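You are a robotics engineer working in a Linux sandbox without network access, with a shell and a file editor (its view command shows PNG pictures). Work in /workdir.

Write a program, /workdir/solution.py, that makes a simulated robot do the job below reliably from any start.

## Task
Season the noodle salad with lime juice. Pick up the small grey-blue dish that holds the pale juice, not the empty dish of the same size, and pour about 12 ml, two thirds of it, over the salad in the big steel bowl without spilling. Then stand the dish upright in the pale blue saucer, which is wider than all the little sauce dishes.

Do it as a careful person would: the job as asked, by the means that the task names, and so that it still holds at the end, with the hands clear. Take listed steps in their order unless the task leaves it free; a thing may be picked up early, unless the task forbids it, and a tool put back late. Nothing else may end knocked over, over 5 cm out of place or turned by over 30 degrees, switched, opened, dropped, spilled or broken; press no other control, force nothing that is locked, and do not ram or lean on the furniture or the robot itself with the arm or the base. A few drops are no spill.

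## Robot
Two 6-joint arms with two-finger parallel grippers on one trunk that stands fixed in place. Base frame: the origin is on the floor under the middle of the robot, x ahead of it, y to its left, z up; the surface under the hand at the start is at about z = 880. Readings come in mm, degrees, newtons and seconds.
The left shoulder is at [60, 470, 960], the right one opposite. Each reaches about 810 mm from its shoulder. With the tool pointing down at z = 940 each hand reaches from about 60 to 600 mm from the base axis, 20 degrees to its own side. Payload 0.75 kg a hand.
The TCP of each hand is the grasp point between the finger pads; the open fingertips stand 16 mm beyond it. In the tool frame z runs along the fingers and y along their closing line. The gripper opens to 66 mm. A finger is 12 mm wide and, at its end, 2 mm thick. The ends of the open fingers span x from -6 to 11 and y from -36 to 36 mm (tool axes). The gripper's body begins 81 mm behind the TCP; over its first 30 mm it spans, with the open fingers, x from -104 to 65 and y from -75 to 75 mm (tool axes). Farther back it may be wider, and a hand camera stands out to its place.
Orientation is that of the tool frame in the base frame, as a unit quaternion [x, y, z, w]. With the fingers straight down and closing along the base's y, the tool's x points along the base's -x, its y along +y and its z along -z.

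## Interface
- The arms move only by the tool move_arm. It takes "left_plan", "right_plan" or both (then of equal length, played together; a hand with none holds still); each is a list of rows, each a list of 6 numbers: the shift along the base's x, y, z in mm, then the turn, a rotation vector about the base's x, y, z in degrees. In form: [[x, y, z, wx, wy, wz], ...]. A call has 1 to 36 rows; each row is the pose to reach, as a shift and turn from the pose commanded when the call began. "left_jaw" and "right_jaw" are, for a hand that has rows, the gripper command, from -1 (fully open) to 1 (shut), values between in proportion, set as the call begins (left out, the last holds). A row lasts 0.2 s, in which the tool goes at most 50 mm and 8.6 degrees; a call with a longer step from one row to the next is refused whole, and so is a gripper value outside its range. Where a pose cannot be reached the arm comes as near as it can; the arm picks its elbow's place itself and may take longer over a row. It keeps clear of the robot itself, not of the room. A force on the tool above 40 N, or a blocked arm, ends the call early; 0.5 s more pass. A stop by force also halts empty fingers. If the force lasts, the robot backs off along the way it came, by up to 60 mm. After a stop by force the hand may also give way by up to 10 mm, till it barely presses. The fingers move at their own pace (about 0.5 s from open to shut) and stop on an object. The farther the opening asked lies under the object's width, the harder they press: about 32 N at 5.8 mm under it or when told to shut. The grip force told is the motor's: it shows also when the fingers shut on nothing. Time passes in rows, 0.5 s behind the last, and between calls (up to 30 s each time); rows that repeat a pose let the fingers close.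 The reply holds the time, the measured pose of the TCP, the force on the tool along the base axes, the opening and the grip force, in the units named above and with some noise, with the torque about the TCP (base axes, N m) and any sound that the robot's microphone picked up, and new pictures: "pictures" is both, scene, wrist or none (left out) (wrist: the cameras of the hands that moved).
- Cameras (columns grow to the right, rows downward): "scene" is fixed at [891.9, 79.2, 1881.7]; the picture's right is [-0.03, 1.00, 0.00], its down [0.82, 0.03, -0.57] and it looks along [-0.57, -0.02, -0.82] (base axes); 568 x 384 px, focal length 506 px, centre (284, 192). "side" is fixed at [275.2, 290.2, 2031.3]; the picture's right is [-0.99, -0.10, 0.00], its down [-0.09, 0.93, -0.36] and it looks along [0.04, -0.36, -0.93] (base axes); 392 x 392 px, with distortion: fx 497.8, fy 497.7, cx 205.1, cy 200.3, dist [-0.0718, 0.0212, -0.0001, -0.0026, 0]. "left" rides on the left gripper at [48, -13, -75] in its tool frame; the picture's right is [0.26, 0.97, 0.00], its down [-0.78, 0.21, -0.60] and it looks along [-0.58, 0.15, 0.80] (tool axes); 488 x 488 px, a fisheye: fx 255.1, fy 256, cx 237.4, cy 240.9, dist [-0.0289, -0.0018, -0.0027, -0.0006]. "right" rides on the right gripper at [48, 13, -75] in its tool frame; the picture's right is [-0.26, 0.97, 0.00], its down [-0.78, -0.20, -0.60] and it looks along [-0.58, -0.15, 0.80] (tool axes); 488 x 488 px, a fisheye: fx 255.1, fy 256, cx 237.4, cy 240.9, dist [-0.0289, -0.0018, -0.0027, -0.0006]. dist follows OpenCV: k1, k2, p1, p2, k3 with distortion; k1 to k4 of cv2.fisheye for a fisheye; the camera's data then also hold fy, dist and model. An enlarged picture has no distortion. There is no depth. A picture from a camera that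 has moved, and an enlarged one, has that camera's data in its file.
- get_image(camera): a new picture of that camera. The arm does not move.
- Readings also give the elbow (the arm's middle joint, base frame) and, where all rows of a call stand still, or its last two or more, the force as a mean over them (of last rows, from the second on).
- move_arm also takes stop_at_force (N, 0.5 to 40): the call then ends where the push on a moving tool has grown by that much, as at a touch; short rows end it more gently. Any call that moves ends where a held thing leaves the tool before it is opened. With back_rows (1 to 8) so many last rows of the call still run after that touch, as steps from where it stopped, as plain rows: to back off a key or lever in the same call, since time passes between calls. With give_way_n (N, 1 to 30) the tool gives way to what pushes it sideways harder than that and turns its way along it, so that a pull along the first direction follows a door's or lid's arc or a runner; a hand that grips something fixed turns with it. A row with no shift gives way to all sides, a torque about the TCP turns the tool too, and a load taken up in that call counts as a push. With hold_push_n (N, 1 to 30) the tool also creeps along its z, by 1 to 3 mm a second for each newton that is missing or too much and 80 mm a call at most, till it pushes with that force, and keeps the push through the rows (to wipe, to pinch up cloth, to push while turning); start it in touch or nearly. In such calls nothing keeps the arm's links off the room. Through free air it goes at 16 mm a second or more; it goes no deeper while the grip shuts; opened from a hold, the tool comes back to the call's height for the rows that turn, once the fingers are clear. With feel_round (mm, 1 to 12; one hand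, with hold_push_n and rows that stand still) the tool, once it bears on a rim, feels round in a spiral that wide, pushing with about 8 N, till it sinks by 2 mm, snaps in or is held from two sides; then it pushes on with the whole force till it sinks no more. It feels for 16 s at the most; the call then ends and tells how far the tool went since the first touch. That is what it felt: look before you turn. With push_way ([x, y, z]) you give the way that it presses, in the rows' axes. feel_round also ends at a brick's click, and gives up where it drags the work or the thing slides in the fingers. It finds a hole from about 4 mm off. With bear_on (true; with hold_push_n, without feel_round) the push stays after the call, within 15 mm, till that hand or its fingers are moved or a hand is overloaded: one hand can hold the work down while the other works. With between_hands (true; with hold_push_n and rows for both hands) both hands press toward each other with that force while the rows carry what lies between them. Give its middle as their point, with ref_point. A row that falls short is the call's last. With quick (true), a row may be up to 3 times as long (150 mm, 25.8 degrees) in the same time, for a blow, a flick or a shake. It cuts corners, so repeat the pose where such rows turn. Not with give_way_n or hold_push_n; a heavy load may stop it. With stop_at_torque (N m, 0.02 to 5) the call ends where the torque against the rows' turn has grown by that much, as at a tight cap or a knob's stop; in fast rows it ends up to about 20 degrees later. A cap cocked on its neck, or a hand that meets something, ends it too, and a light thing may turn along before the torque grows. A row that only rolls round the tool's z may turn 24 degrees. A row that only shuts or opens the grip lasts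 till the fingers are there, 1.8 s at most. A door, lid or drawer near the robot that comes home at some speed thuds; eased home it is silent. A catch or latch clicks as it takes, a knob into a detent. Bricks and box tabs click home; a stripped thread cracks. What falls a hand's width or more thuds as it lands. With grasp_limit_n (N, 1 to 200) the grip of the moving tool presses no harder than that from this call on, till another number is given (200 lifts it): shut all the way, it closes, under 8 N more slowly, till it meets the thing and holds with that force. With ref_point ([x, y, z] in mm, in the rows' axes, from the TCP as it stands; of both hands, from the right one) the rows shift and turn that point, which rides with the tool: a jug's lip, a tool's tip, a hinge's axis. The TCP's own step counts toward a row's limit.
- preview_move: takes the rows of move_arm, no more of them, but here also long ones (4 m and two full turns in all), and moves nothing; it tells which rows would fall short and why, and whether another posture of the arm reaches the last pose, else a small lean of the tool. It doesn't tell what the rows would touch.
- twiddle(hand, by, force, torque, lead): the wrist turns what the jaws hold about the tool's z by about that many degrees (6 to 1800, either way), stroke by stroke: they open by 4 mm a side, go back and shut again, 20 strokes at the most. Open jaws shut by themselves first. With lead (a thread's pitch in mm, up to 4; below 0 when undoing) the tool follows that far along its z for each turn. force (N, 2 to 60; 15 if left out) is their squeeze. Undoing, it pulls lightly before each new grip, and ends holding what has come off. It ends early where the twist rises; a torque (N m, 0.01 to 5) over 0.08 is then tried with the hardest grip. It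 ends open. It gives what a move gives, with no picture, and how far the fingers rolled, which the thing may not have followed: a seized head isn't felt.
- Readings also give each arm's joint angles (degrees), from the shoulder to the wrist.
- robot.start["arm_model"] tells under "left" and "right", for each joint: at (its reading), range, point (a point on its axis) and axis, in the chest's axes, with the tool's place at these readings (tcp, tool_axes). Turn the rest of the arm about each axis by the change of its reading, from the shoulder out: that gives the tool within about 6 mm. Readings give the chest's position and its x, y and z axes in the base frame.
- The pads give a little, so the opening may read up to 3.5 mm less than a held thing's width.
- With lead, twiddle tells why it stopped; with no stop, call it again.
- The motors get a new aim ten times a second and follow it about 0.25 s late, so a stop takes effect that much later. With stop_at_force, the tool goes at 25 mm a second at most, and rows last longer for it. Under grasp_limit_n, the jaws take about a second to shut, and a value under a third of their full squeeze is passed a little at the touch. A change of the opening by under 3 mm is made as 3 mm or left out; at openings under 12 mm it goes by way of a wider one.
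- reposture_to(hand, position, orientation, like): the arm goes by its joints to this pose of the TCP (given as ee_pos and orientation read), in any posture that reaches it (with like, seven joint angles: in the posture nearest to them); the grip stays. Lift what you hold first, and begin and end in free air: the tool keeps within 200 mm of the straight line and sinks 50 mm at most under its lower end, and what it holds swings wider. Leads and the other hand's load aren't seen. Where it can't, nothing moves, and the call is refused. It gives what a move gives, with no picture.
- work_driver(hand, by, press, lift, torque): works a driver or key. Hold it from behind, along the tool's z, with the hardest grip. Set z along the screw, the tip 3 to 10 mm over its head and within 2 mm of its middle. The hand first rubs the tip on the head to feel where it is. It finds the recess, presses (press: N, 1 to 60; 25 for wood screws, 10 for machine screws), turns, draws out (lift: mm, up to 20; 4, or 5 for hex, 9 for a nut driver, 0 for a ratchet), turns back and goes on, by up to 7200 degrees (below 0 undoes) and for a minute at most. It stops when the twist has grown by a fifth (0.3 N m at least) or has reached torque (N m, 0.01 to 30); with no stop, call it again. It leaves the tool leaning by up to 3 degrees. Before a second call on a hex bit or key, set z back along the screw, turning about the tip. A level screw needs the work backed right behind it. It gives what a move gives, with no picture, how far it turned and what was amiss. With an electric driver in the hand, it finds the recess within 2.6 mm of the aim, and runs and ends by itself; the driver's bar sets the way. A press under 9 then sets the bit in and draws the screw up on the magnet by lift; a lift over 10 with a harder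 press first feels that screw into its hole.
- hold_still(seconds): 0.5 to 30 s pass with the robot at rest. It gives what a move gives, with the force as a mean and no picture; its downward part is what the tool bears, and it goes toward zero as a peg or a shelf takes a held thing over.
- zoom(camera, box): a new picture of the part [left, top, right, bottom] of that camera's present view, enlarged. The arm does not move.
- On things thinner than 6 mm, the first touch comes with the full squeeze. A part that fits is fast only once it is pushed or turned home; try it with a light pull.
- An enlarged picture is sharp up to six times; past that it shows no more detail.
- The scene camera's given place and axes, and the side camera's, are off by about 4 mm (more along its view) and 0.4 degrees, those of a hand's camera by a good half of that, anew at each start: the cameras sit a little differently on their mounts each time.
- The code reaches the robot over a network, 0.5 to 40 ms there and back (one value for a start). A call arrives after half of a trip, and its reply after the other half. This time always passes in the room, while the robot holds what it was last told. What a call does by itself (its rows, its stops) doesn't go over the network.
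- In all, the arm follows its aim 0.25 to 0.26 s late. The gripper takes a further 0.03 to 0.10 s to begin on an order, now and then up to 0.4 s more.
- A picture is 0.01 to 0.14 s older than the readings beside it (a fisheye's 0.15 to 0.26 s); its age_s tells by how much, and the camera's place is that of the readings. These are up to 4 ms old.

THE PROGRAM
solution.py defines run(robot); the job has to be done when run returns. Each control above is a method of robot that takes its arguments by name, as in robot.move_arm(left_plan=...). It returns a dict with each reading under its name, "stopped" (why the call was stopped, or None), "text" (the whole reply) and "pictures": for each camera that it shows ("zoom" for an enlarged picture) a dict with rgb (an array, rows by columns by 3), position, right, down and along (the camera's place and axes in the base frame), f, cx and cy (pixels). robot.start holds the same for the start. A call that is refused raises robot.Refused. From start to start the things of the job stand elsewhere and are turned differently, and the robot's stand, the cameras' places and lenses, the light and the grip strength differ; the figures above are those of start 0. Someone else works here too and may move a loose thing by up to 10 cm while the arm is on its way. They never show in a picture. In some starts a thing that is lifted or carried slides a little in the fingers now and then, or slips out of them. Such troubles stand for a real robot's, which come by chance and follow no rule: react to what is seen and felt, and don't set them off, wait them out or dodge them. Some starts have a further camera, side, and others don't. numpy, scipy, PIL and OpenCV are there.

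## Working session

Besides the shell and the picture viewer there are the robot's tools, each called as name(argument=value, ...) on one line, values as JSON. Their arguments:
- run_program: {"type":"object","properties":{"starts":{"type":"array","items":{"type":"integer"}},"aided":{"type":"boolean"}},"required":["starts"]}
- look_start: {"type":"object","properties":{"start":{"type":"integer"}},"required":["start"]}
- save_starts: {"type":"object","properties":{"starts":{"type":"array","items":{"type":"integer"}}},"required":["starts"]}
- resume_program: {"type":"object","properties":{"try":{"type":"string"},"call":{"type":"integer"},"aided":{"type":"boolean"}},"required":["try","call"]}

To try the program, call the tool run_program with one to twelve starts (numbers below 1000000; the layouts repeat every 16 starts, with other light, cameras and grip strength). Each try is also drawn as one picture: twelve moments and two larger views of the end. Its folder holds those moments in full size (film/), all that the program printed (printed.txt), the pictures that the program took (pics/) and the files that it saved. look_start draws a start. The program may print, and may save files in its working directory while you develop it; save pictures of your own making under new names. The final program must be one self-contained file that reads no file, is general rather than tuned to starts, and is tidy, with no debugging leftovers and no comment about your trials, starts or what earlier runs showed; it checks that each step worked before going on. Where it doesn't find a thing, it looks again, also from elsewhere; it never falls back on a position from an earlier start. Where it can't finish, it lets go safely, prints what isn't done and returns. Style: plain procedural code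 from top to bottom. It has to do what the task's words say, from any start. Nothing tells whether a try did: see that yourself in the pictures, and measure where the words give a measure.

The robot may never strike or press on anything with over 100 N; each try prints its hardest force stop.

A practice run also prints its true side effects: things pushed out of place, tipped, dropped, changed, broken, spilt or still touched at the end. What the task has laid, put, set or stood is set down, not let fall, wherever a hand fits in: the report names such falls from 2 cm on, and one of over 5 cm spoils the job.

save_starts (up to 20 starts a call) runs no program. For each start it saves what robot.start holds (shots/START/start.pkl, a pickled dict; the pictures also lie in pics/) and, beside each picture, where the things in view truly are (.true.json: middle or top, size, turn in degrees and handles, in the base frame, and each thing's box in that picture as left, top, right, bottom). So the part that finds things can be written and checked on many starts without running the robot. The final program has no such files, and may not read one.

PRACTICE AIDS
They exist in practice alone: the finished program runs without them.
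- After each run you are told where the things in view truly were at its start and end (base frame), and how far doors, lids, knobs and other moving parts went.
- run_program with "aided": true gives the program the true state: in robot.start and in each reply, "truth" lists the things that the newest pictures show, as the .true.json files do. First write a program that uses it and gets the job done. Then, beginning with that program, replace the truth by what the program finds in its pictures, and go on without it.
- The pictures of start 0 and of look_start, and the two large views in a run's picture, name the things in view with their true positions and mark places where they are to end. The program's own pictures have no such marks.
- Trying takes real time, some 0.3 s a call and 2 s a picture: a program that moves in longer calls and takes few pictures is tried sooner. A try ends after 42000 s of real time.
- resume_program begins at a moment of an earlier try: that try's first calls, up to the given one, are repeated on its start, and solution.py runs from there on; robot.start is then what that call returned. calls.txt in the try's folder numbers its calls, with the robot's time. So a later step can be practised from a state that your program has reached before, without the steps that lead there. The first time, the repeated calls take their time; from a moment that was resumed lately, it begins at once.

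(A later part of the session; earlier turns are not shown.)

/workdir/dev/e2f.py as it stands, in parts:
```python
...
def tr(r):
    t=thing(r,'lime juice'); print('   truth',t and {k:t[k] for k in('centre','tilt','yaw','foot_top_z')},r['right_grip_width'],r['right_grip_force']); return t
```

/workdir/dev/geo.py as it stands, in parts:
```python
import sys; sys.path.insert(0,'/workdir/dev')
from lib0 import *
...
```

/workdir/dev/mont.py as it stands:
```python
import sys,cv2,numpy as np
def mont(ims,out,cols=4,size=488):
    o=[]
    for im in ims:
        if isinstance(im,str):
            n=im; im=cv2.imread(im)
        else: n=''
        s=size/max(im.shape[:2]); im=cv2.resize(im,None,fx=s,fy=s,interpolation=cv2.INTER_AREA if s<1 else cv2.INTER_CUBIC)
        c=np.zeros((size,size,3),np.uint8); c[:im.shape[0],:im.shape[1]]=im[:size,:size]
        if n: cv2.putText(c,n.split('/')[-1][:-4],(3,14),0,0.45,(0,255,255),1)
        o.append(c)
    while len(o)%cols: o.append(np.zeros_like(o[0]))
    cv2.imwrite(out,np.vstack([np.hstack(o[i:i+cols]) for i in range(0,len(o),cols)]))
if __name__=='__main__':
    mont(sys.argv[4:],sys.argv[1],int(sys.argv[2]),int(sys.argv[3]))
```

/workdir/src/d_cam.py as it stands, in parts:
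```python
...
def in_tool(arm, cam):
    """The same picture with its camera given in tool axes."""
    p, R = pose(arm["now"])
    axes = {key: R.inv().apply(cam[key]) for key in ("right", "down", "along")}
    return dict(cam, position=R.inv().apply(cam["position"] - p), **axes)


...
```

```bash
cd /workdir; cat > dev/u.py <<'E'
import sys,pickle,glob; sys.path.insert(0,'/workdir/dev')
from mont import mont
import numpy as np
for f in sorted(glob.glob('/workdir/src/[a-y]_*.py')): exec(open(f).read())
np.set_printoptions(suppress=True,linewidth=200,precision=2)
def load(run,s): return pickle.load(open(f'/workdir/runs/{int(run):03d}_start{s}/log.pkl','rb'))
def thing(r, name):
    t = r['truth']
    if t is None: return None
    if isinstance(t, dict): t = t.get('things', t)
    for a in t:
        if name in a['name']: return a
def tool(c): return in_tool({'now':c['state']},c)
def bgr(c): return np.ascontiguousarray(c['rgb'][...,::-1])
def lab(im,t):
    im=im.copy(); cv2.putText(im,t,(4,22),0,.8,(255,0,255),2); return im
if __name__=='__main__':
    for t,c in load(sys.argv[1],sys.argv[2]):
        if t=='note': print(c)
        elif isinstance(c,dict) and c.get('name')=='right' and not t.endswith('_z') and c.get('truth'):
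            d=thing(c,'lime')
            if d: print('     truth',t,d['centre'],d['tilt'],d['foot_top_z'])
E
python3 dev/u.py 8 0
```

```text
way -1 lip 958
t 2.8 move [ 380. -215. 1070.] err [ 0.  -1.4 -5.1 -0.3  0.5  0. ] F [-13.0, -10.8, -7.8] w 66.0 
     truth cal [340.0, -212.0, 893.0] 0 [880.0, 907.0]
calibrate [-0.2  0.5  1.9] 0.98 0.98 0.2
t 5.2 move [ 361.  -288.8  998.9] err [ 0.2  0.5  2.1  0.1 -0.4  0. ] F [14.1, 5.3, 3.3] w 21.3 
     truth far [340.0, -212.0, 893.0] 0 [880.0, 907.0]
dish [ 335.5 -223.   895.1] [-0.009  0.076  0.997] 1.00
t 7.9 move [ 332.7 -274.6  951.2] err [-0.9 -0.3  0.1 -0.   0.1 -0.1] F [1.3, -0.9, 6.0] w 21.3 
     truth near [340.0, -212.0, 893.0] 0 [880.0, 907.0]
dish [ 336.7 -217.2  895.4] [-0.014  0.066  0.998] 0.99
t 9.8 move [ 334.9 -259.6  925.9] err [-0.   0.1  0.9 -0.1  0.3  0.2] F [0.6, -1.4, 6.0] w 21.3 
     truth near [340.0, -212.0, 893.0] 0 [880.0, 907.0]
dish [ 336.1 -214.3  896.5] [-0.013  0.062  0.998] 0.99
t 12.1 move [ 335.3 -249.6  908.3] err [-0.8 -0.  -0.7  0.2 -0.3 -0.1] F [1.4, 0.1, 6.4] w 21.3 
t 13.7 move [ 335.7 -246.7  900.8] err [-0.7  1.1 -1.8 -0.1  0.4 -0.1] F [-8.5, -7.3, 0.4] w 21.3 
t 15.2 move [ 335.7 -246.7  900.8] err [ 1.8  0.2  1.2  0.3 -0.4 -0. ] F [11.5, 6.7, -3.6] w 21.3 
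t 16.8 move [ 335.7 -246.7  900.8] err [-1.4 -0.5 -0.5 -0.   0.2 -0. ] F [2.7, 0.4, 5.1] w 21.3 
t 18.3 move [ 335.7 -246.7  900.8] err [-0.1 -0.2 -1.3 -0.2  0.1 -0. ] F [-11.3, -5.7, 0.9] w 21.3 
     truth open [340.0, -212.0, 893.0] 0 [880.0, 907.0]
held open [ 3.  32.7 14.7] [ 0.003  0.42  -0.908] 0.98
t 21.6 jaws 0 {'grasp_limit_n': 3} w 3.4 f 4.7 p [337.6, -245.9, 900.2] 
t 22.7 jaws 0 {'grasp_limit_n': 7} w 3.4 f 4.4 p [337.8, -245.8, 900.3] 
t 23.9 jaws 0 {'grasp_limit_n': 15} w 3.1 f 15.0 p [337.9, -245.5, 900.5] 
t 25.0 jaws 0 {'grasp_limit_n': 30} w 2.9 f 32.1 p [337.9, -245.4, 900.4] 
     truth shut [342.0, -216.0, 894.0] 1 [880.0, 908.0]
held shut [ 1.1 30.4 22.6] [ 0.056  0.401 -0.914] 0.79
t 27.6 move [ 337.7 -244.5  915.4] err [-0.6 -0.5 -0.8 -0.3  0.3 -0.2] F [0.1, 0.0, -11.8] w 2.6 
     truth lift1 [341.0, -215.0, 906.0] 1 [892.0, 920.0]
held lift1 [ 1.4 29.7 25.8] [ 0.053  0.357 -0.933] 0.71
t 32.3 move [ 336.3 -237.6 1025.1] err [ 0.3  0.5  0.7  0.2 -0.3 -0.1] F [1.4, 0.3, -9.5] w 2.6 
     truth lift2 [335.0, -205.0, 1017.0] 5 [1000.0, 1033.0]
held lift2 [ 1.4 29.8 23.2] [ 0.079  0.413 -0.907] 0.73
t 37.4 move [ 291.6  -17.5 1025. ] err [-0.2  0.1 -5.9 -0.8  0.1  0.2] F [-7.6, -17.2, -7.1] w 2.6 
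     truth over [300.0, 9.0, 1009.0] 7 [990.0, 1027.0]
t 41.5 move [291.6 -17.5 977.6] err [ 0.4  1.3 -1.6 -0.2 -0.1 -0.3] F [0.2, 2.3, 5.4] w 2.6 
     truth t0 [303.0, 10.0, 966.0] 7 [947.0, 984.0]
t 47.1 move [293.6 -18.3 969.6] err [ 0.1 -0.4  0.2  0.1 -0.5 -0.1] F [-1.9, -2.6, 1.0] w 2.6 
     truth t12 [305.0, 10.0, 964.0] 18 [937.0, 991.0]
t 53.6 move [295.  -19.  966.5] err [-0.8 -1.  -0.8 -0.4  0.3  0.1] F [-4.6, -5.2, 0.6] w 2.6 
     truth t18 [306.0, 10.0, 962.0] 24 [931.0, 993.0]
t 58.8 move [296.1 -19.5 968.3] err [ 0.6 -0.5  0.8  0.1  0.1  0.1] F [-1.8, -1.4, 1.1] w 2.6 
     truth t22 [309.0, 10.0, 967.0] 28 [934.0, 1001.0]
t 63.5 move [297.  -19.9 969.6] err [ 0.1  0.4 -0.4  0.1 -0.2 -0.1] F [-1.7, -1.6, 3.1] w 2.6 
     truth t25 [309.0, 11.0, 969.0] 31 [933.0, 1004.0]
t 68.3 move [298.  -20.4 970.8] err [ 0.1  0.4  1.3  0.1 -0.3  0.1] F [-9.5, -10.6, -1.9] w 2.6 
     truth t28 [311.0, 11.0, 972.0] 34 [936.0, 1009.0]
t 73.2 move [299.  -20.9 972. ] err [-0.1 -0.1 -1.1 -0.1  0.3  0.1] F [-2.5, -2.4, 2.4] w 2.6 
     truth t31 [312.0, 10.0, 972.0] 37 [934.0, 1011.0]
t 77.8 move [300.  -21.4 973.1] err [-0.  -0.8  0.4  0.   0.1 -0.2] F [-3.0, -2.7, 1.3] w 2.6 
     truth t34 [313.0, 9.0, 976.0] 40 [936.0, 1016.0]
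t 85.7 move [291.6 -17.5 982.6] err [-1.1 -0.2 -2.7 -0.6  0.3  0.2] F [3.1, 4.1, -4.8] w 2.3 
     truth t0 [301.0, 12.0, 964.0] 8 [944.0, 983.0]
t 88.1 move [ 290.5  -17.7 1030. ] err [-1.2 -0.2 -3.1 -0.7  0.1 -0. ] F [0.5, -1.5, -8.7] w 2.3 
     truth after [298.0, 12.0, 1010.0] 8 [991.0, 1030.0]
t 94.6 move [ 509.7 -355.2 1033.2] err [-1.3  0.7  5.4  0.6 -0.4  0.4] F [-13.3, -0.8, -5.0] w 2.1 
     truth saucer [540.0, -337.0, 1019.0] 5 [1002.0, 1037.0]
saucer [ 552.  -279.   893.7] [0.009 0.067 0.998] 0.61
t 97.4 move [ 538.2 -332.4  962.6] err [-0.2 -0.4 -2.1 -0.1  0.1  0. ] F [-15.1, -5.0, -1.2] w 2.1 
     truth saucer2 [569.0, -318.0, 940.0] 5 [922.0, 957.0]
saucer [ 552.8 -270.6  892.7] [-0.003  0.076  0.997] 0.66
     truth pre [569.0, -318.0, 940.0] 5 [922.0, 957.0]
held pre [ 2.5 30.9 16.5] [ 0.157  0.517 -0.842] 0.36
t 101.0 move [ 522.7 -286.1  926.5] err [-0.1  0.7 -1.8  0.  -0.1 -0.4] F [-2.4, -1.0, 0.4] w 2.1 
t 102.7 move [ 522.7 -287.4  909.5] err [ 2.  -0.1  4.9 -0.  -0.3 -0. ] F [1.2, 0.4, 7.3] w 2.1 
t 104.3 move [ 522.7 -287.4  909.5] err [ 1.8 -0.   3.   0.4 -0.7 -0.1] F [3.7, 0.4, 9.8] w 1.8 
t 105.8 move [ 522.7 -287.4  909.5] err [ 0.6 -0.5  2.4 -0.  -0.3 -0.1] F [-10.0, -4.7, 4.2] w 2.1 
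t 107.3 move [ 522.7 -287.4  909.5] err [ 0.8 -0.3  2.4 -0.  -0.3  0. ] F [-7.8, -3.6, 8.3] w 2.1 
t 109.5 move [ 522.7 -287.7  905.5] err [ 2.4  1.4  6.   0.5 -0.8 -0.3] F [2.7, -0.7, 16.7] w 2.1 
     truth down14 [561.0, -273.0, 901.0] 15 [877.0, 925.0]
t 112.1 move [ 522.7 -287.9  902.6] err [ 0.1  0.8  2.6  0.3 -0.3  0.2] F [-2.7, -1.0, 16.1] w 3.1 
     truth down11 [559.0, -275.0, 904.0] 30 [869.0, 939.0]
t 113.9 move [ 522.7 -288.1  900.6] err [ 1.   1.2  4.1  0.3 -0.6 -0.2] F [-3.6, -2.2, 19.0] w 3.4 
     truth down9 [560.0, -275.0, 904.0] 32 [868.0, 940.0]
t 116.4 move [ 522.8 -288.2  898.6] err [-2.7 -1.4 -7.6 -0.1  0.9 -0.3] F [-4.2, -0.2, 0.0] w 0.0 stopped in row 8 (right hand): the held thing left the tool; the commanded pose is now the measured one
     truth down7 [551.0, -289.0, 914.0] 74 [866.0, 962.0]
t 118.4 jaws 14 {'grasp_limit_n': 5} w 13.5 f 0.0 p [521.7, -289.1, 895.2] 
t 121.4 move [ 509.6 -297.9  921.2] err [ -2.3  -1.2 -17.3  -0.4   2.8   0.6] F [15.8, 5.0, -4.1] w 13.8 
     truth free [557.0, -293.0, 906.0] 31 [873.0, 939.0]
held free [-0.6 32.2 59.5] [ 0.205  0.452 -0.868] 0.19
t 123.8 move [ 509.6 -297.9 1021.2] err [ 0.8  0.1 -1.1 -0.4  0.2  0.2] F [-0.3, -0.1, -9.9] w 14.0 
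```

View /workdir/runs/008_start0/film.png

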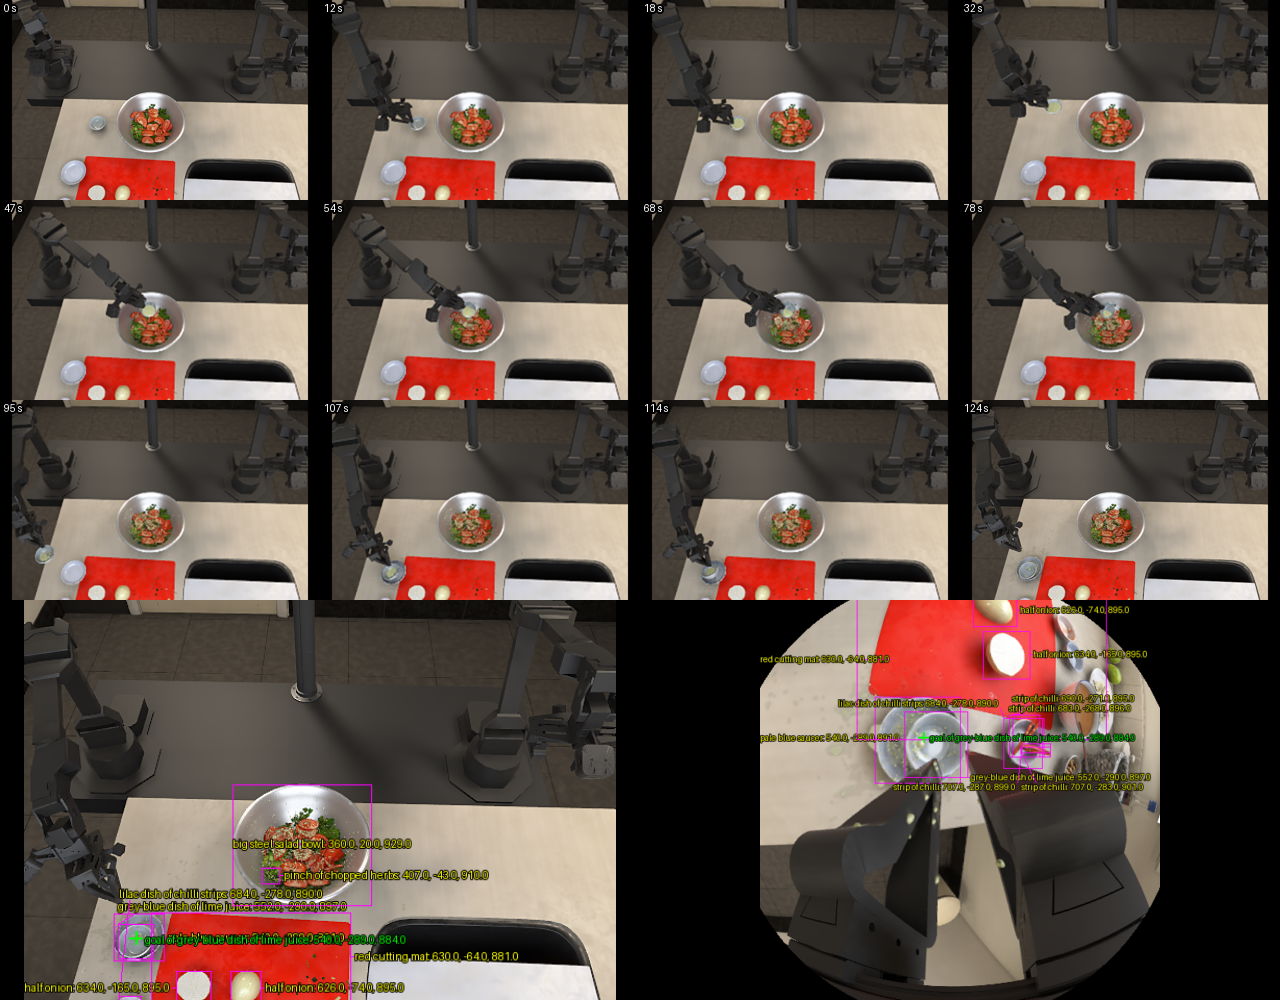

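```bash
cd /workdir; for s in 2 3 5; do echo == $s; python3 dev/u.py 8 $s | cut -c1-135; done
```

```text
== 2
way -1 lip 958
t 3.4 move [ 430. -165. 1070.] err [-0.3 -3.9 -6.4 -0.3  0.5  0.1] F [-18.8, -13.9, -10.6] w 66.0 
     truth cal [396.0, -143.0, 893.0] 0 [880.0, 907.0]
calibrate [-1.9  2.9 -0.8] 0.99 0.98 0.2
t 5.8 move [ 418.5 -219.4  998.9] err [3.6 1.4 3.7 0.6 0.3 0.2] F [16.6, 7.8, 3.2] w 21.7 
     truth far [396.0, -143.0, 893.0] 0 [880.0, 907.0]
dish [ 400.9 -134.1  922.8] [ 0.032 -0.088  0.996] 0.93
t 8.4 move [ 401.2 -194.2  969.9] err [-0.8  0.7  1.   0.3 -0.2 -0.1] F [4.0, 1.2, 7.1] w 21.7 
     truth near [396.0, -143.0, 893.0] 0 [880.0, 907.0]
dish [ 402.  -138.9  919.1] [ 0.035 -0.085  0.996] 0.98
t 10.3 move [ 402.5 -185.4  942.9] err [-0.6  0.3  0.2  0.1 -0.2 -0.3] F [3.7, 0.6, 7.0] w 21.7 
     truth near [396.0, -143.0, 893.0] 0 [880.0, 907.0]
dish [ 403.1 -141.1  917.5] [ 0.035 -0.081  0.996] 0.96
t 12.6 move [ 403.5 -177.7  924.1] err [-0.6  0.3 -1.  -0.   0.1  0.3] F [2.8, 0.1, 6.6] w 21.7 
t 14.1 move [ 403.5 -173.8  917.1] err [ 0.  -0.8 -1.1 -0.   0.2  0.1] F [3.4, 0.0, 5.8] w 21.7 
t 15.7 move [ 403.5 -173.8  917.1] err [-0.4 -0.1 -1.5 -0.4 -0.1  0.3] F [13.2, 6.7, -1.3] w 21.7 
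t 17.2 move [ 403.5 -173.8  917.1] err [ 0.1  0.4 -0.5 -0.   0.2 -0.3] F [11.2, 6.4, -2.3] w 21.7 
     truth open [396.0, -143.0, 893.0] 0 [880.0, 907.0]
held open [ 1.8 25.7 15.5] [ 0.004  0.425 -0.905] 0.86
t 20.5 jaws 0 {'grasp_limit_n': 3} w 3.2 f 13.1 p [403.9, -173.7, 917.2] 
t 21.7 jaws 0 {'grasp_limit_n': 7} w 3.2 f 13.2 p [403.8, -173.8, 917.2] 
t 22.8 jaws 0 {'grasp_limit_n': 15} w 3.2 f 13.0 p [403.8, -173.9, 917.3] 
t 24.0 jaws 0 {'grasp_limit_n': 30} w 3.2 f 12.8 p [403.7, -174.0, 917.4] 
     truth shut [395.0, -142.0, 894.0] 1 [880.0, 908.0]
held shut [ 2.8 27.  16.5] [ 0.008  0.442 -0.897] 0.87
t 26.7 move [ 404.2 -175.2  932.3] err [-0.5 -1.4 -1.2 -0.3  0.4 -0. ] F [-2.5, 1.1, -10.8] w 3.2 
     truth lift1 [396.0, -145.0, 907.0] 2 [893.0, 922.0]
held lift1 [ 2.4 27.4 16.8] [ 0.009  0.437 -0.899] 0.93
t 31.4 move [ 408.1 -184.2 1041.9] err [ 1.9  0.1  0.1 -0.2 -0.2 -0.5] F [-0.1, -0.5, -10.1] w 3.2 
     truth lift2 [406.0, -153.0, 1017.0] 1 [1002.0, 1031.0]
held lift2 [ 2.5 26.9 15.4] [ 0.008  0.461 -0.888] 0.77
t 36.7 move [ 344.    39.9 1038.7] err [-3.9  1.2 -0.9 -0.5 -0.5  0.2] F [-12.3, -21.6, -9.7] w 3.2 
     truth over [356.0, 73.0, 1020.0] 3 [1004.0, 1035.0]
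t 41.0 move [344.   39.9 992.5] err [-0.5 -0.2  0.2  0.3 -0.1 -0.3] F [1.9, 3.9, 6.0] w 3.2 
     truth t0 [358.0, 72.0, 975.0] 3 [959.0, 990.0]
t 46.6 move [344.9  38.9 984.4] err [ 1.2  0.4 -0.1  0.1 -0.2 -0.2] F [-3.5, -2.6, 1.9] w 3.2 
     truth t12 [356.0, 72.0, 964.0] 11 [942.0, 986.0]
t 53.1 move [345.8  38.2 981.3] err [-1.6 -0.5 -1.6 -0.1  0.3  0.3] F [2.2, 3.9, 4.5] w 3.2 
     truth t18 [351.0, 71.0, 958.0] 17 [931.0, 984.0]
t 58.4 move [346.5  37.6 983.1] err [ 1.   0.5  1.7  0.2 -0.1  0.3] F [-4.9, -6.2, 0.5] w 3.2 
     truth t22 [353.0, 72.0, 963.0] 21 [934.0, 992.0]
t 63.1 move [347.1  37.1 984.4] err [ 0.1 -0.6  0.1 -0.  -0.  -0.2] F [-0.7, 0.7, 3.1] w 3.2 
     truth t25 [352.0, 70.0, 962.0] 24 [931.0, 993.0]
t 68.0 move [347.8  36.6 985.7] err [ 0.3  0.4  0.5 -0.  -0.   0.1] F [-5.6, -4.9, 0.7] w 3.2 
     truth t28 [351.0, 71.0, 964.0] 27 [931.0, 997.0]
t 72.9 move [348.5  36.1 986.9] err [ 0.4 -0.1  0.4  0.2 -0.1 -0.2] F [-0.3, 0.3, 4.0] w 3.2 
     truth t31 [351.0, 70.0, 965.0] 30 [930.0, 1000.0]
t 77.8 move [349.3  35.5 988.1] err [ 0.2  0.9  0.5  0.1 -0.1  0.2] F [-10.7, -11.0, -1.2] w 3.2 
     truth t34 [350.0, 71.0, 966.0] 33 [930.0, 1003.0]
t 85.7 move [344.   39.9 997.5] err [-1.2 -0.8 -4.6 -0.6  0.5  0.1] F [-0.7, -2.5, -8.8] w 3.2 
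     truth t0 [357.0, 71.0, 974.0] 2 [960.0, 989.0]
t 87.8 move [ 342.8   39.1 1030. ] err [-1.1  0.5 -3.5 -0.3  0.1  0. ] F [-0.6, -2.8, -10.3] w 3.2 
     truth after [357.0, 71.0, 1008.0] 2 [993.0, 1022.0]
t 94.5 move [ 566.9 -305.3 1020.2] err [-0.  -0.2  6.7  0.5 -0.5  0.3] F [-13.1, -3.4, -4.8] w 3.2 
     truth saucer [593.0, -284.0, 1007.0] 1 [993.0, 1021.0]
saucer [ 609.1 -213.8  915.6] [-0.012 -0.146  0.989] 0.69
t 97.2 move [ 600.2 -278.2  967.6] err [ 0.5 -0.2  0.6 -0.2 -0.1  0.2] F [-18.0, -6.2, -2.4] w 3.2 
     truth saucer2 [626.0, -254.0, 950.0] 3 [934.0, 966.0]
saucer [ 609.9 -219.9  912.2] [-0.006 -0.148  0.989] 0.66
     truth pre [626.0, -254.0, 950.0] 3 [934.0, 966.0]
held pre [ 2.4 27.5 15.5] [-0.02   0.471 -0.882] 0.81
t 100.5 move [ 581.8 -240.1  945.2] err [ 1.7 -0.2  1.5  0.2 -0.1 -0.3] F [15.5, 4.1, 0.4] w 3.2 
t 102.0 move [ 581.8 -240.1  945.2] err [-0.5  1.3 -0.8 -0.1 -0.  -0.1] F [19.7, 6.2, 0.2] w 3.2 
t 103.8 move [ 581.9 -237.5  928.4] err [-0.5 -0.4  2.4  0.3 -0.4 -0.3] F [4.7, 1.2, 5.6] w 3.2 
t 105.3 move [ 581.9 -237.5  928.4] err [-1.5  0.7 -3.   0.1  0.5  0.4] F [-19.5, -7.1, -3.2] w 3.2 
t 106.9 move [ 581.9 -237.5  928.4] err [ 1.  -0.7 -0.2 -0.1  0.1 -0.3] F [-1.2, -2.2, -6.6] w 3.2 
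t 108.6 move [ 581.9 -236.9  924.4] err [ 1.2  1.6  2.8  0.3 -0.5  0.1] F [-6.4, -1.6, 1.9] w 3.2 
     truth down14 [608.0, -210.0, 911.0] 4 [894.0, 927.0]
t 110.7 move [ 581.9 -236.5  921.5] err [ 0.8  0.2  1.5 -0.2 -0.2  0.2] F [1.7, 0.5, 4.9] w 3.2 
     truth down11 [608.0, -211.0, 906.0] 4 [890.0, 923.0]
t 112.3 move [ 581.9 -236.2  919.5] err [ 0.2  0.6 -0.7 -0.   0.3  0.1] F [6.2, 1.0, 6.6] w 3.2 
     truth down9 [607.0, -210.0, 902.0] 4 [886.0, 918.0]
t 113.9 move [ 581.9 -235.9  917.5] err [-0.9 -0.4 -1.7 -0.1  0.   0.1] F [15.0, 4.8, -1.2] w 3.2 
     truth down7 [606.0, -211.0, 899.0] 4 [882.0, 915.0]
t 116.0 jaws 14 {'grasp_limit_n': 5} w 14.2 f 0.2 p [581.1, -236.3, 915.0] 
t 118.9 move [ 567.7 -245.5  940.2] err [ 0.7 -1.2 -2.6 -0.   0.1 -0.3] F [16.8, 7.2, -2.7] w 14.2 
     truth free [606.0, -211.0, 898.0] 2 [884.0, 913.0]
held free [ 6.1 28.2 32.9] [-0.038  0.548 -0.835] 0.69
t 121.2 move [ 567.7 -245.5 1040.2] err [-1.5  0.8 -0.5 -0.1  0.5  0.1] F [-1.5, -1.0, -9.3] w 14.2 
== 3
way 1 lip 958
t 3.0 move [ 380. -215. 1070.] err [-0.2 -0.2 -5.3 -0.2  0.6 -0.1] F [-12.7, -11.5, -7.1] w 66.0 
     truth cal [419.0, -222.0, 893.0] 0 [880.0, 907.0]
calibrate [-1.6 -1.2  1.4] 0.99 0.98 -0.2
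t 5.6 move [ 463.4 -288.1  998.9] err [-0.  -0.7 -1.7  0.3  0.2  0.1] F [-15.8, -3.2, -3.9] w 21.8 
     truth far [419.0, -222.0, 893.0] 0 [880.0, 907.0]
dish [ 421.2 -252.3  941.4] [-0.068  0.332  0.941] 0.40
t 7.9 move [ 432.8 -285.3 1009.3] err [ 0.  -0.1 -0.9 -0.2  0.1 -0.1] F [18.2, 7.5, 2.3] w 21.8 
     truth near [419.0, -222.0, 893.0] 0 [880.0, 907.0]
dish [ 415.4 -248.6  945.7] [0.001 0.4   0.916] 0.44
t 9.7 move [ 429.2 -276.2  987.9] err [ 0.2  0.8  1.9 -0.1 -0.3  0.2] F [-16.2, -8.8, -5.9] w 21.8 
     truth near [419.0, -222.0, 893.0] 0 [880.0, 907.0]
dish [ 416.4 -238.2  918.4] [0.089 0.232 0.969] 0.53
t 13.8 move [ 429.  -269.3  934.5] err [ 1.   0.7  0.8  0.2 -0.4 -0.1] F [3.4, 1.9, 5.1] w 21.8 
t 15.5 move [ 427.5 -267.8  926.8] err [-0.2 -0.5 -0.3  0.2  0.2 -0.3] F [3.2, -0.3, 6.9] w 21.8 
     truth open [419.0, -222.0, 893.0] 0 [880.0, 907.0]
held open [ 2.1 29.3 14. ] [ 0.014  0.446 -0.895] 0.55
t 18.7 jaws 0 {'grasp_limit_n': 3} w 0.0 f 0.2 p [426.5, -267.4, 924.5] 
t 19.9 jaws 0 {'grasp_limit_n': 7} w 0.0 f 0.0 p [426.3, -267.4, 924.3] 
t 21.0 jaws 0 {'grasp_limit_n': 15} w 0.0 f 0.0 p [426.2, -267.5, 924.0] 
t 22.1 jaws 0 {'grasp_limit_n': 30} w 0.0 f 0.0 p [426.0, -267.8, 924.2] 
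     truth shut [419.0, -222.0, 893.0] 0 [880.0, 907.0]
held shut [-1.9 35.2 33.4] [ 0.13   0.273 -0.953] 0.98
t 24.7 move [ 427.3 -264.3  938.7] err [-2.1 -0.6 -4.3 -0.2  0.9 -0.1] F [-1.4, -0.8, -9.3] w 0.0 
     truth lift1 [419.0, -222.0, 893.0] 0 [880.0, 907.0]
held lift1 [-3.  36.5 39.7] [ 0.205  0.221 -0.953] 0.05
t 29.6 move [ 437.1 -238.8 1045.3] err [-0.1 -0.3  2.9  0.3 -0.7  0. ] F [-23.8, -13.5, -11.0] w 0.0 
     truth lift2 [419.0, -222.0, 893.0] 0 [880.0, 907.0]
held lift2 [-1.4 35.8 36.3] [ 0.216  0.217 -0.952] 0.01
== 5
way 1 lip 958
t 3.0 move [ 380. -215. 1070.] err [-1.3  0.  -5.3 -0.5  0.5 -0.1] F [-13.1, -10.9, -6.4] w 66.0 
     truth cal [335.0, -281.0, 893.0] 0 [880.0, 907.0]
calibrate [-0.6  1.3 -0. ] 0.99 0.97 -0.2
t 5.7 move [ 356.2 -357.7  998.9] err [ 1.  -1.6  2.   0.3 -0.7 -0.2] F [11.7, 2.7, -0.2] w 21.1 
     truth far [335.0, -281.0, 893.0] 0 [880.0, 907.0]
dish [ 338.8 -288.9  897.7] [-0.06   0.051  0.997] 0.97
t 8.3 move [ 333.4 -341.9  952.3] err [-0.1 -1.2  1.9  0.  -0.1  0. ] F [14.0, 0.9, 1.3] w 21.1 
     truth near [335.0, -281.0, 893.0] 0 [880.0, 907.0]
dish [ 336.1 -285.4  900.3] [-0.06   0.042  0.997] 0.87
t 10.1 move [ 333.2 -328.5  929.7] err [-0.3  1.1 -0.3 -0.2  0.   0. ] F [1.4, -1.7, 7.4] w 21.1 
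     truth near [335.0, -281.0, 893.0] 0 [880.0, 907.0]
dish [ 334.5 -283.4  900.5] [-0.062  0.042  0.997] 0.88
t 12.3 move [ 333.3 -318.9  911.5] err [-0.4  0.7  0.5  0.1  0.1  0.4] F [1.2, -1.0, 6.8] w 21.1 
t 14.0 move [ 334.  -315.9  904.1] err [-0.1 -0.4 -0.7 -0.1 -0.1 -0. ] F [1.8, -1.6, 7.9] w 21.1 
     truth open [335.0, -281.0, 893.0] 0 [880.0, 907.0]
held open [ 4.3 30.7 15.4] [ 0.001  0.421 -0.907] 0.85
t 17.2 jaws 0 {'grasp_limit_n': 3} w 3.4 f 3.7 p [333.4, -315.1, 902.8] 
t 18.3 jaws 0 {'grasp_limit_n': 7} w 3.4 f 6.9 p [333.4, -315.1, 902.8] 
t 19.4 jaws 0 {'grasp_limit_n': 15} w 3.1 f 14.1 p [333.3, -315.0, 902.8] 
t 20.5 jaws 0 {'grasp_limit_n': 30} w 3.1 f 25.0 p [333.3, -315.1, 902.8] 
     truth shut [336.0, -284.0, 893.0] 0 [880.0, 907.0]
held shut [ 1.7 29.8 21.9] [ 0.077  0.403 -0.912] 0.80
t 23.1 move [ 332.4 -314.5  917.8] err [-1.5 -0.8 -2.1 -0.2  0.4 -0.2] F [1.4, -0.1, -11.6] w 2.7 
     truth lift1 [333.0, -284.0, 906.0] 1 [891.0, 920.0]
held lift1 [ 2.4 26.9 13.8] [-0.005  0.424 -0.906] 0.96
t 27.6 move [ 325.5 -309.9 1027.5] err [ 0.3  1.   0.7  0.  -0.1 -0.1] F [1.4, 0.1, -9.3] w 2.7 
     truth lift2 [326.0, -278.0, 1015.0] 2 [1001.0, 1030.0]
held lift2 [ 1.6 27.7 13.4] [-0.043  0.51  -0.859] 0.81
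t 33.3 move [ 364.3  -55.  1019.8] err [-0.4 -0.  -6.7 -1.1 -0.2  0.2] F [-8.4, -13.5, -3.4] w 2.7 
     truth over [386.0, -39.0, 994.0] 4 [978.0, 1010.0]
t 37.0 move [364.3 -55.  973.5] err [ 0.3  1.4  0.1  0.2  0.1 -0.6] F [0.5, 1.5, 6.0] w 2.7 
     truth t0 [388.0, -38.0, 955.0] 3 [939.0, 971.0]
t 42.6 move [363.7 -54.6 966.5] err [-0.3 -1.9 -1.8 -0.4  0.2  0. ] F [0.1, -3.0, 1.6] w 2.7 
     truth t12 [392.0, -46.0, 944.0] 16 [921.0, 968.0]
t 48.8 move [362.9 -54.1 963.9] err [-0.4 -0.6 -1.5 -0.3  0.4 -0. ] F [0.3, -3.5, 2.5] w 2.7 
     truth t18 [394.0, -47.0, 942.0] 22 [915.0, 969.0]
t 54.1 move [362.2 -53.7 966.2] err [ 0.3 -0.7 -1.9 -0.2  0.1 -0.3] F [-0.5, -2.8, 1.7] w 2.7 
     truth t22 [396.0, -48.0, 945.0] 27 [916.0, 974.0]
t 58.9 move [361.7 -53.3 967.8] err [-1.3 -0.9 -2.2 -0.7  0.1  0.2] F [-2.8, -8.9, -0.5] w 2.7 
     truth t25 [394.0, -49.0, 947.0] 30 [916.0, 977.0]
t 63.4 move [361.  -52.8 969.3] err [ 1.   1.4  2.7  0.5  0.  -0.2] F [-4.6, -13.8, -0.6] w 2.7 
     truth t28 [397.0, -47.0, 954.0] 33 [922.0, 986.0]
t 68.2 move [360.3 -52.4 970.9] err [ 0.2 -1.5 -0.2  0.1 -0.1  0.3] F [0.9, -0.9, 4.2] w 2.7 
     truth t31 [397.0, -50.0, 953.0] 36 [919.0, 987.0]
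t 72.7 move [359.5 -51.9 972.4] err [-0.8  0.8 -1.1 -0.   0.3 -0.1] F [-4.0, -13.2, -1.0] w 2.7 
     truth t34 [396.0, -48.0, 954.0] 39 [919.0, 989.0]
t 80.5 move [364.3 -55.  978.5] err [ 1.5  1.3 -0.7  0.  -0.6 -0.1] F [0.9, 2.4, -7.8] w 2.7 
     truth t0 [389.0, -38.0, 959.0] 4 [942.0, 976.0]
t 82.8 move [ 365.8  -53.7 1030. ] err [-0.1 -1.7 -1.4 -0.1  0.1 -0.1] F [0.4, 1.0, -9.2] w 2.7 
     truth after [387.0, -39.0, 1010.0] 4 [993.0, 1026.0]
t 88.4 move [ 511.1 -352.5 1027.5] err [ 1.5  0.3  5.9  0.2 -0.6  0.2] F [-14.3, -3.3, -5.9] w 2.7 
     truth saucer [544.0, -344.0, 1016.0] 5 [999.0, 1033.0]
saucer [ 559.6 -267.5  908.8] [-0.079  0.002  0.997] 0.91
t 91.0 move [ 542.9 -321.9  967.1] err [ 1.5  0.1  3.3 -0.1 -0.4 -0.3] F [-9.6, -2.7, 0.3] w 2.7 
     truth saucer2 [577.0, -316.0, 953.0] 6 [937.0, 970.0]
saucer [ 555.5 -263.2  906.2] [-0.08   0.003  0.997] 0.81
     truth pre [578.0, -316.0, 954.0] 6 [937.0, 970.0]
held pre [ 2.2 28.8 17.7] [-0.001  0.452 -0.892] 0.83
t 94.5 move [ 522.2 -277.9  941.4] err [ 1.4 -1.2  2.1  0.1 -0.3 -0.1] F [-2.2, -1.0, 3.3] w 2.7 
t 96.0 move [ 522.2 -277.9  941.4] err [-0.8  2.1 -0.2  0.1  0.1  0.1] F [-1.0, -0.2, 3.2] w 2.7 
t 97.5 move [ 522.2 -277.9  941.4] err [-0.1  0.4 -1.1  0.1  0.3  0.3] F [-0.4, 1.1, 4.9] w 2.7 
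t 99.2 move [ 523.6 -277.9  924.5] err [ 2.2 -1.4  0.6 -0.1 -0.2 -0.6] F [1.3, 1.5, 6.8] w 2.7 
t 100.7 move [ 523.6 -277.9  924.5] err [-0.8  1.7 -1.3  0.   0.3  0. ] F [16.3, 7.8, -2.4] w 2.7 
t 102.2 move [ 523.6 -277.9  924.5] err [ 0.3 -1.8 -2.5 -0.3 -0.2  0.4] F [11.6, 4.7, -5.0] w 2.7 
t 103.7 move [ 523.6 -277.9  924.5] err [-0.5  0.1 -0.6  0.1  0.3 -0.3] F [0.7, -0.6, -9.0] w 2.7 
t 105.2 move [ 523.9 -277.9  920.5] err [ 0.2  0.9  2.1  0.2 -0.4  0.1] F [3.0, 0.0, 4.6] w 2.7 
     truth down14 [556.0, -272.0, 904.0] 2 [889.0, 920.0]
t 107.2 move [ 524.1 -277.9  917.5] err [-0.8  0.3  1.4 -0.1 -0.   0.3] F [-3.5, -1.1, 1.3] w 2.7 
     truth down11 [555.0, -272.0, 900.0] 2 [885.0, 915.0]
t 108.7 move [ 524.3 -277.9  915.5] err [ 0.2 -1.1  1.  -0.2 -0.1 -0.1] F [-6.1, -3.5, 4.5] w 2.7 
     truth down9 [556.0, -274.0, 898.0] 2 [883.0, 913.0]
t 110.2 move [ 524.4 -278.   913.5] err [ 1.3 -0.8  2.6  0.1 -0.4 -0.3] F [-2.5, -2.0, 8.0] w 2.7 
     truth down7 [557.0, -274.0, 898.0] 2 [883.0, 914.0]
t 112.2 jaws 14 {'grasp_limit_n': 5} w 13.6 f 0.1 p [524.9, -278.0, 913.5] 
t 115.1 move [ 510.2 -283.   939.1] err [-0.8  1.7 -6.3 -0.2  0.9  0.2] F [15.2, 6.9, -3.5] w 13.6 
     truth free [552.0, -277.0, 898.0] 2 [883.0, 912.0]
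held free [ 2.  28.9 47.2] [ 0.04   0.526 -0.849] 0.22
t 117.2 move [ 510.2 -283.  1039.1] err [-2.2  1.2  0.8  0.2  0.4  0.6] F [2.4, 1.6, -8.6] w 13.6 
```

```bash
cd /workdir/dev; cat > w1.py <<'E'
from u import *
o=[]
for s in (0,2,3,5):
    L=dict(load(8,s))
    for t in ('open_z','shut_z','lift1_z','lift2_z'):
        o.append(lab(bgr(L[t]),f'{s} {t}'))
mont(o,'m.png',4,400)
E
python3 w1.py
```

```text
(no output)
```

View /workdir/dev/m.png

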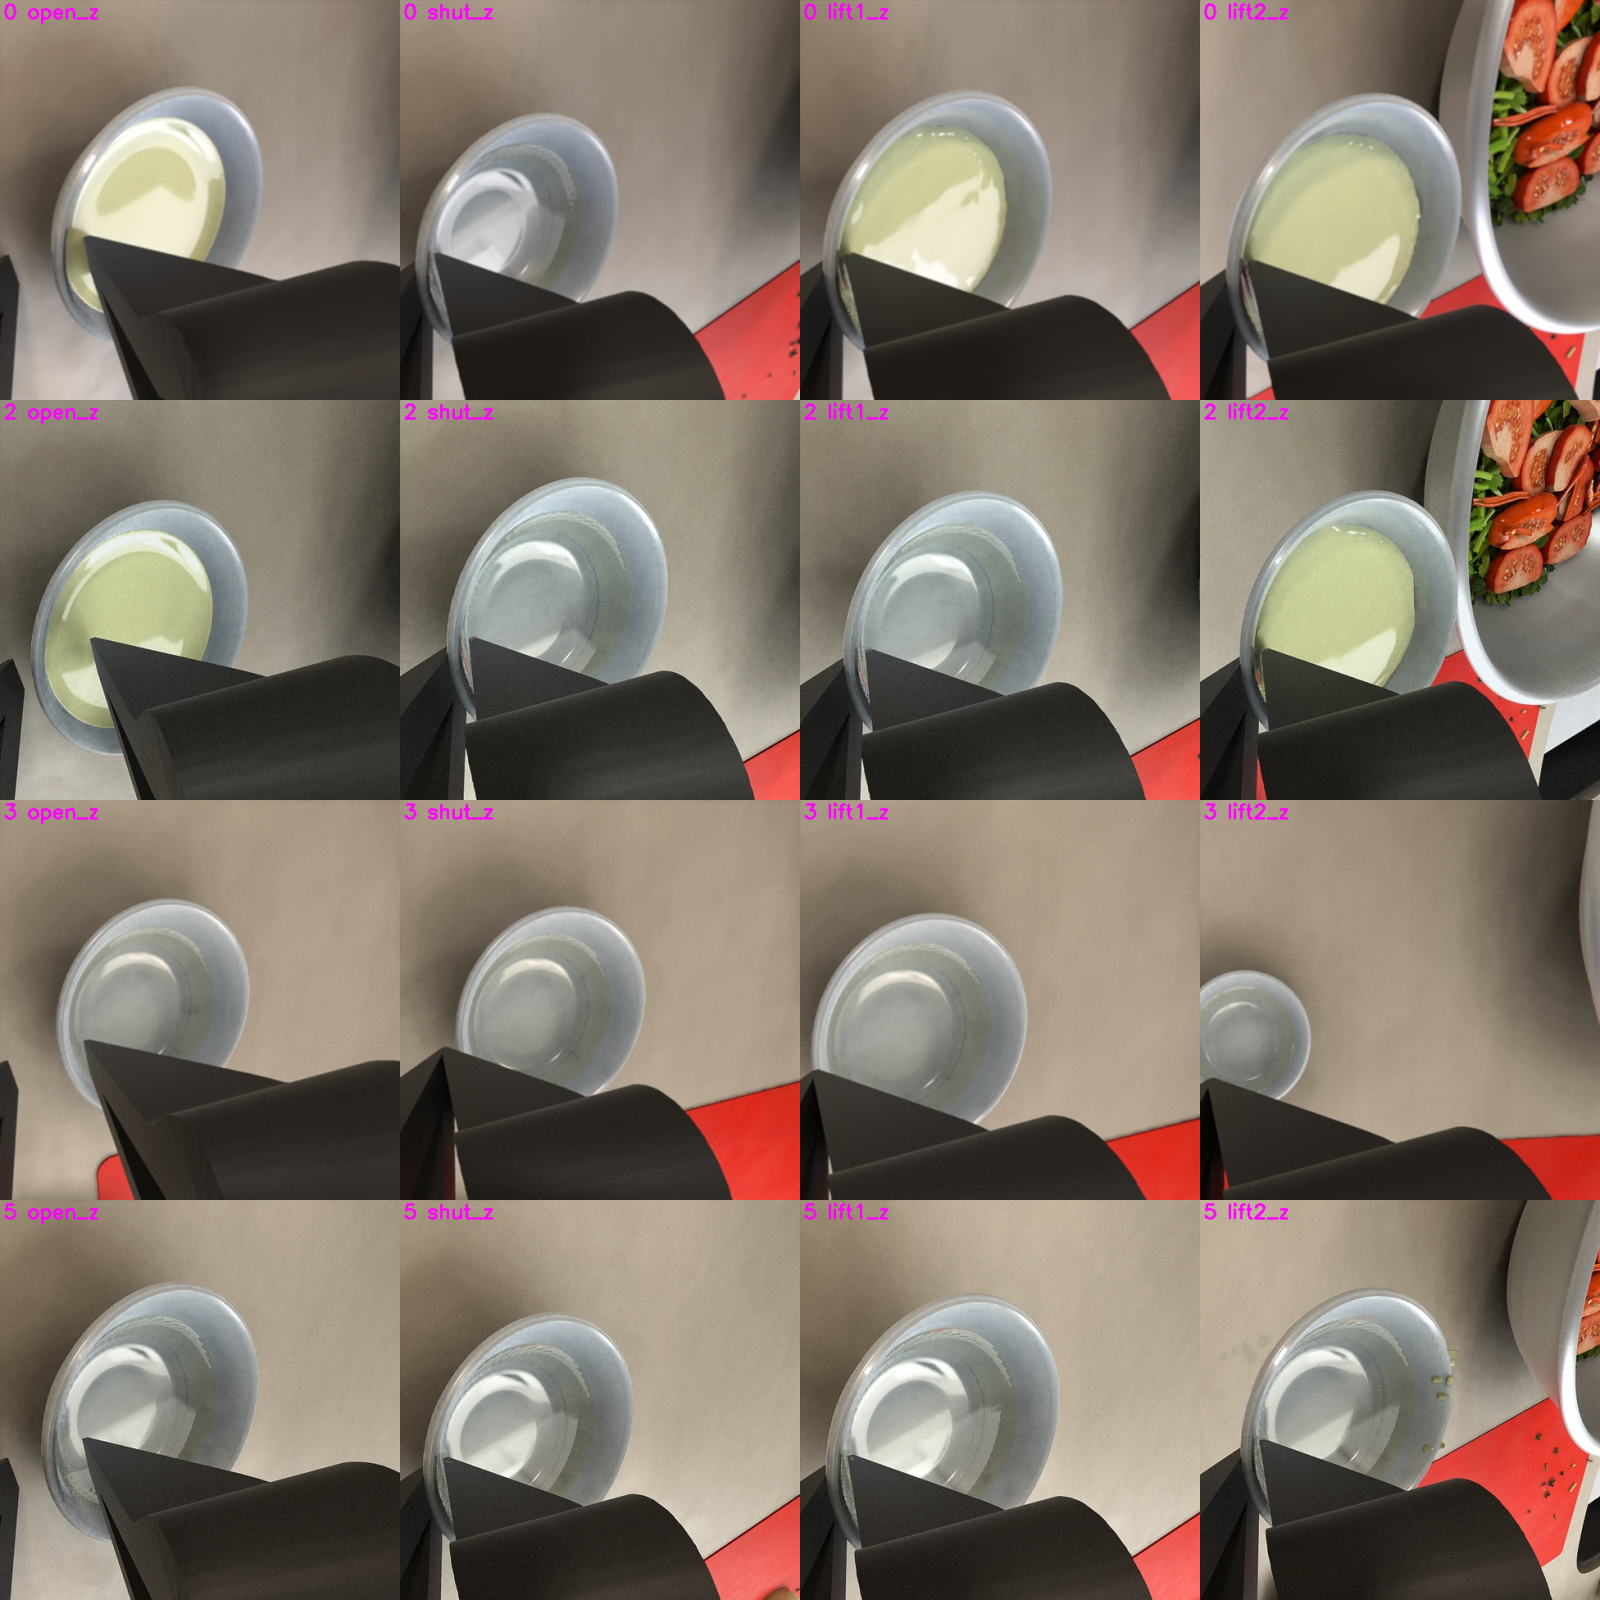

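```bash
cd /workdir/dev; cat > w2.py <<'E'
from u import *
o=[]
for s in (0,2,5):
    L=dict(load(8,s))
    for k in 'zs':
      for t in ('over','t18','t25','t28','t34','after'):
        o.append(lab(bgr(L[t+'_'+k]),f'{s} {t}'))
mont(o,'m.png',6,300)
mont([bgr(dict(load(8,s))[t]) for t in ('end_bowl','end_s') for s in (0,2,5)],'p.png',3,450)
E
python3 w2.py
```

```text
(no output)
```

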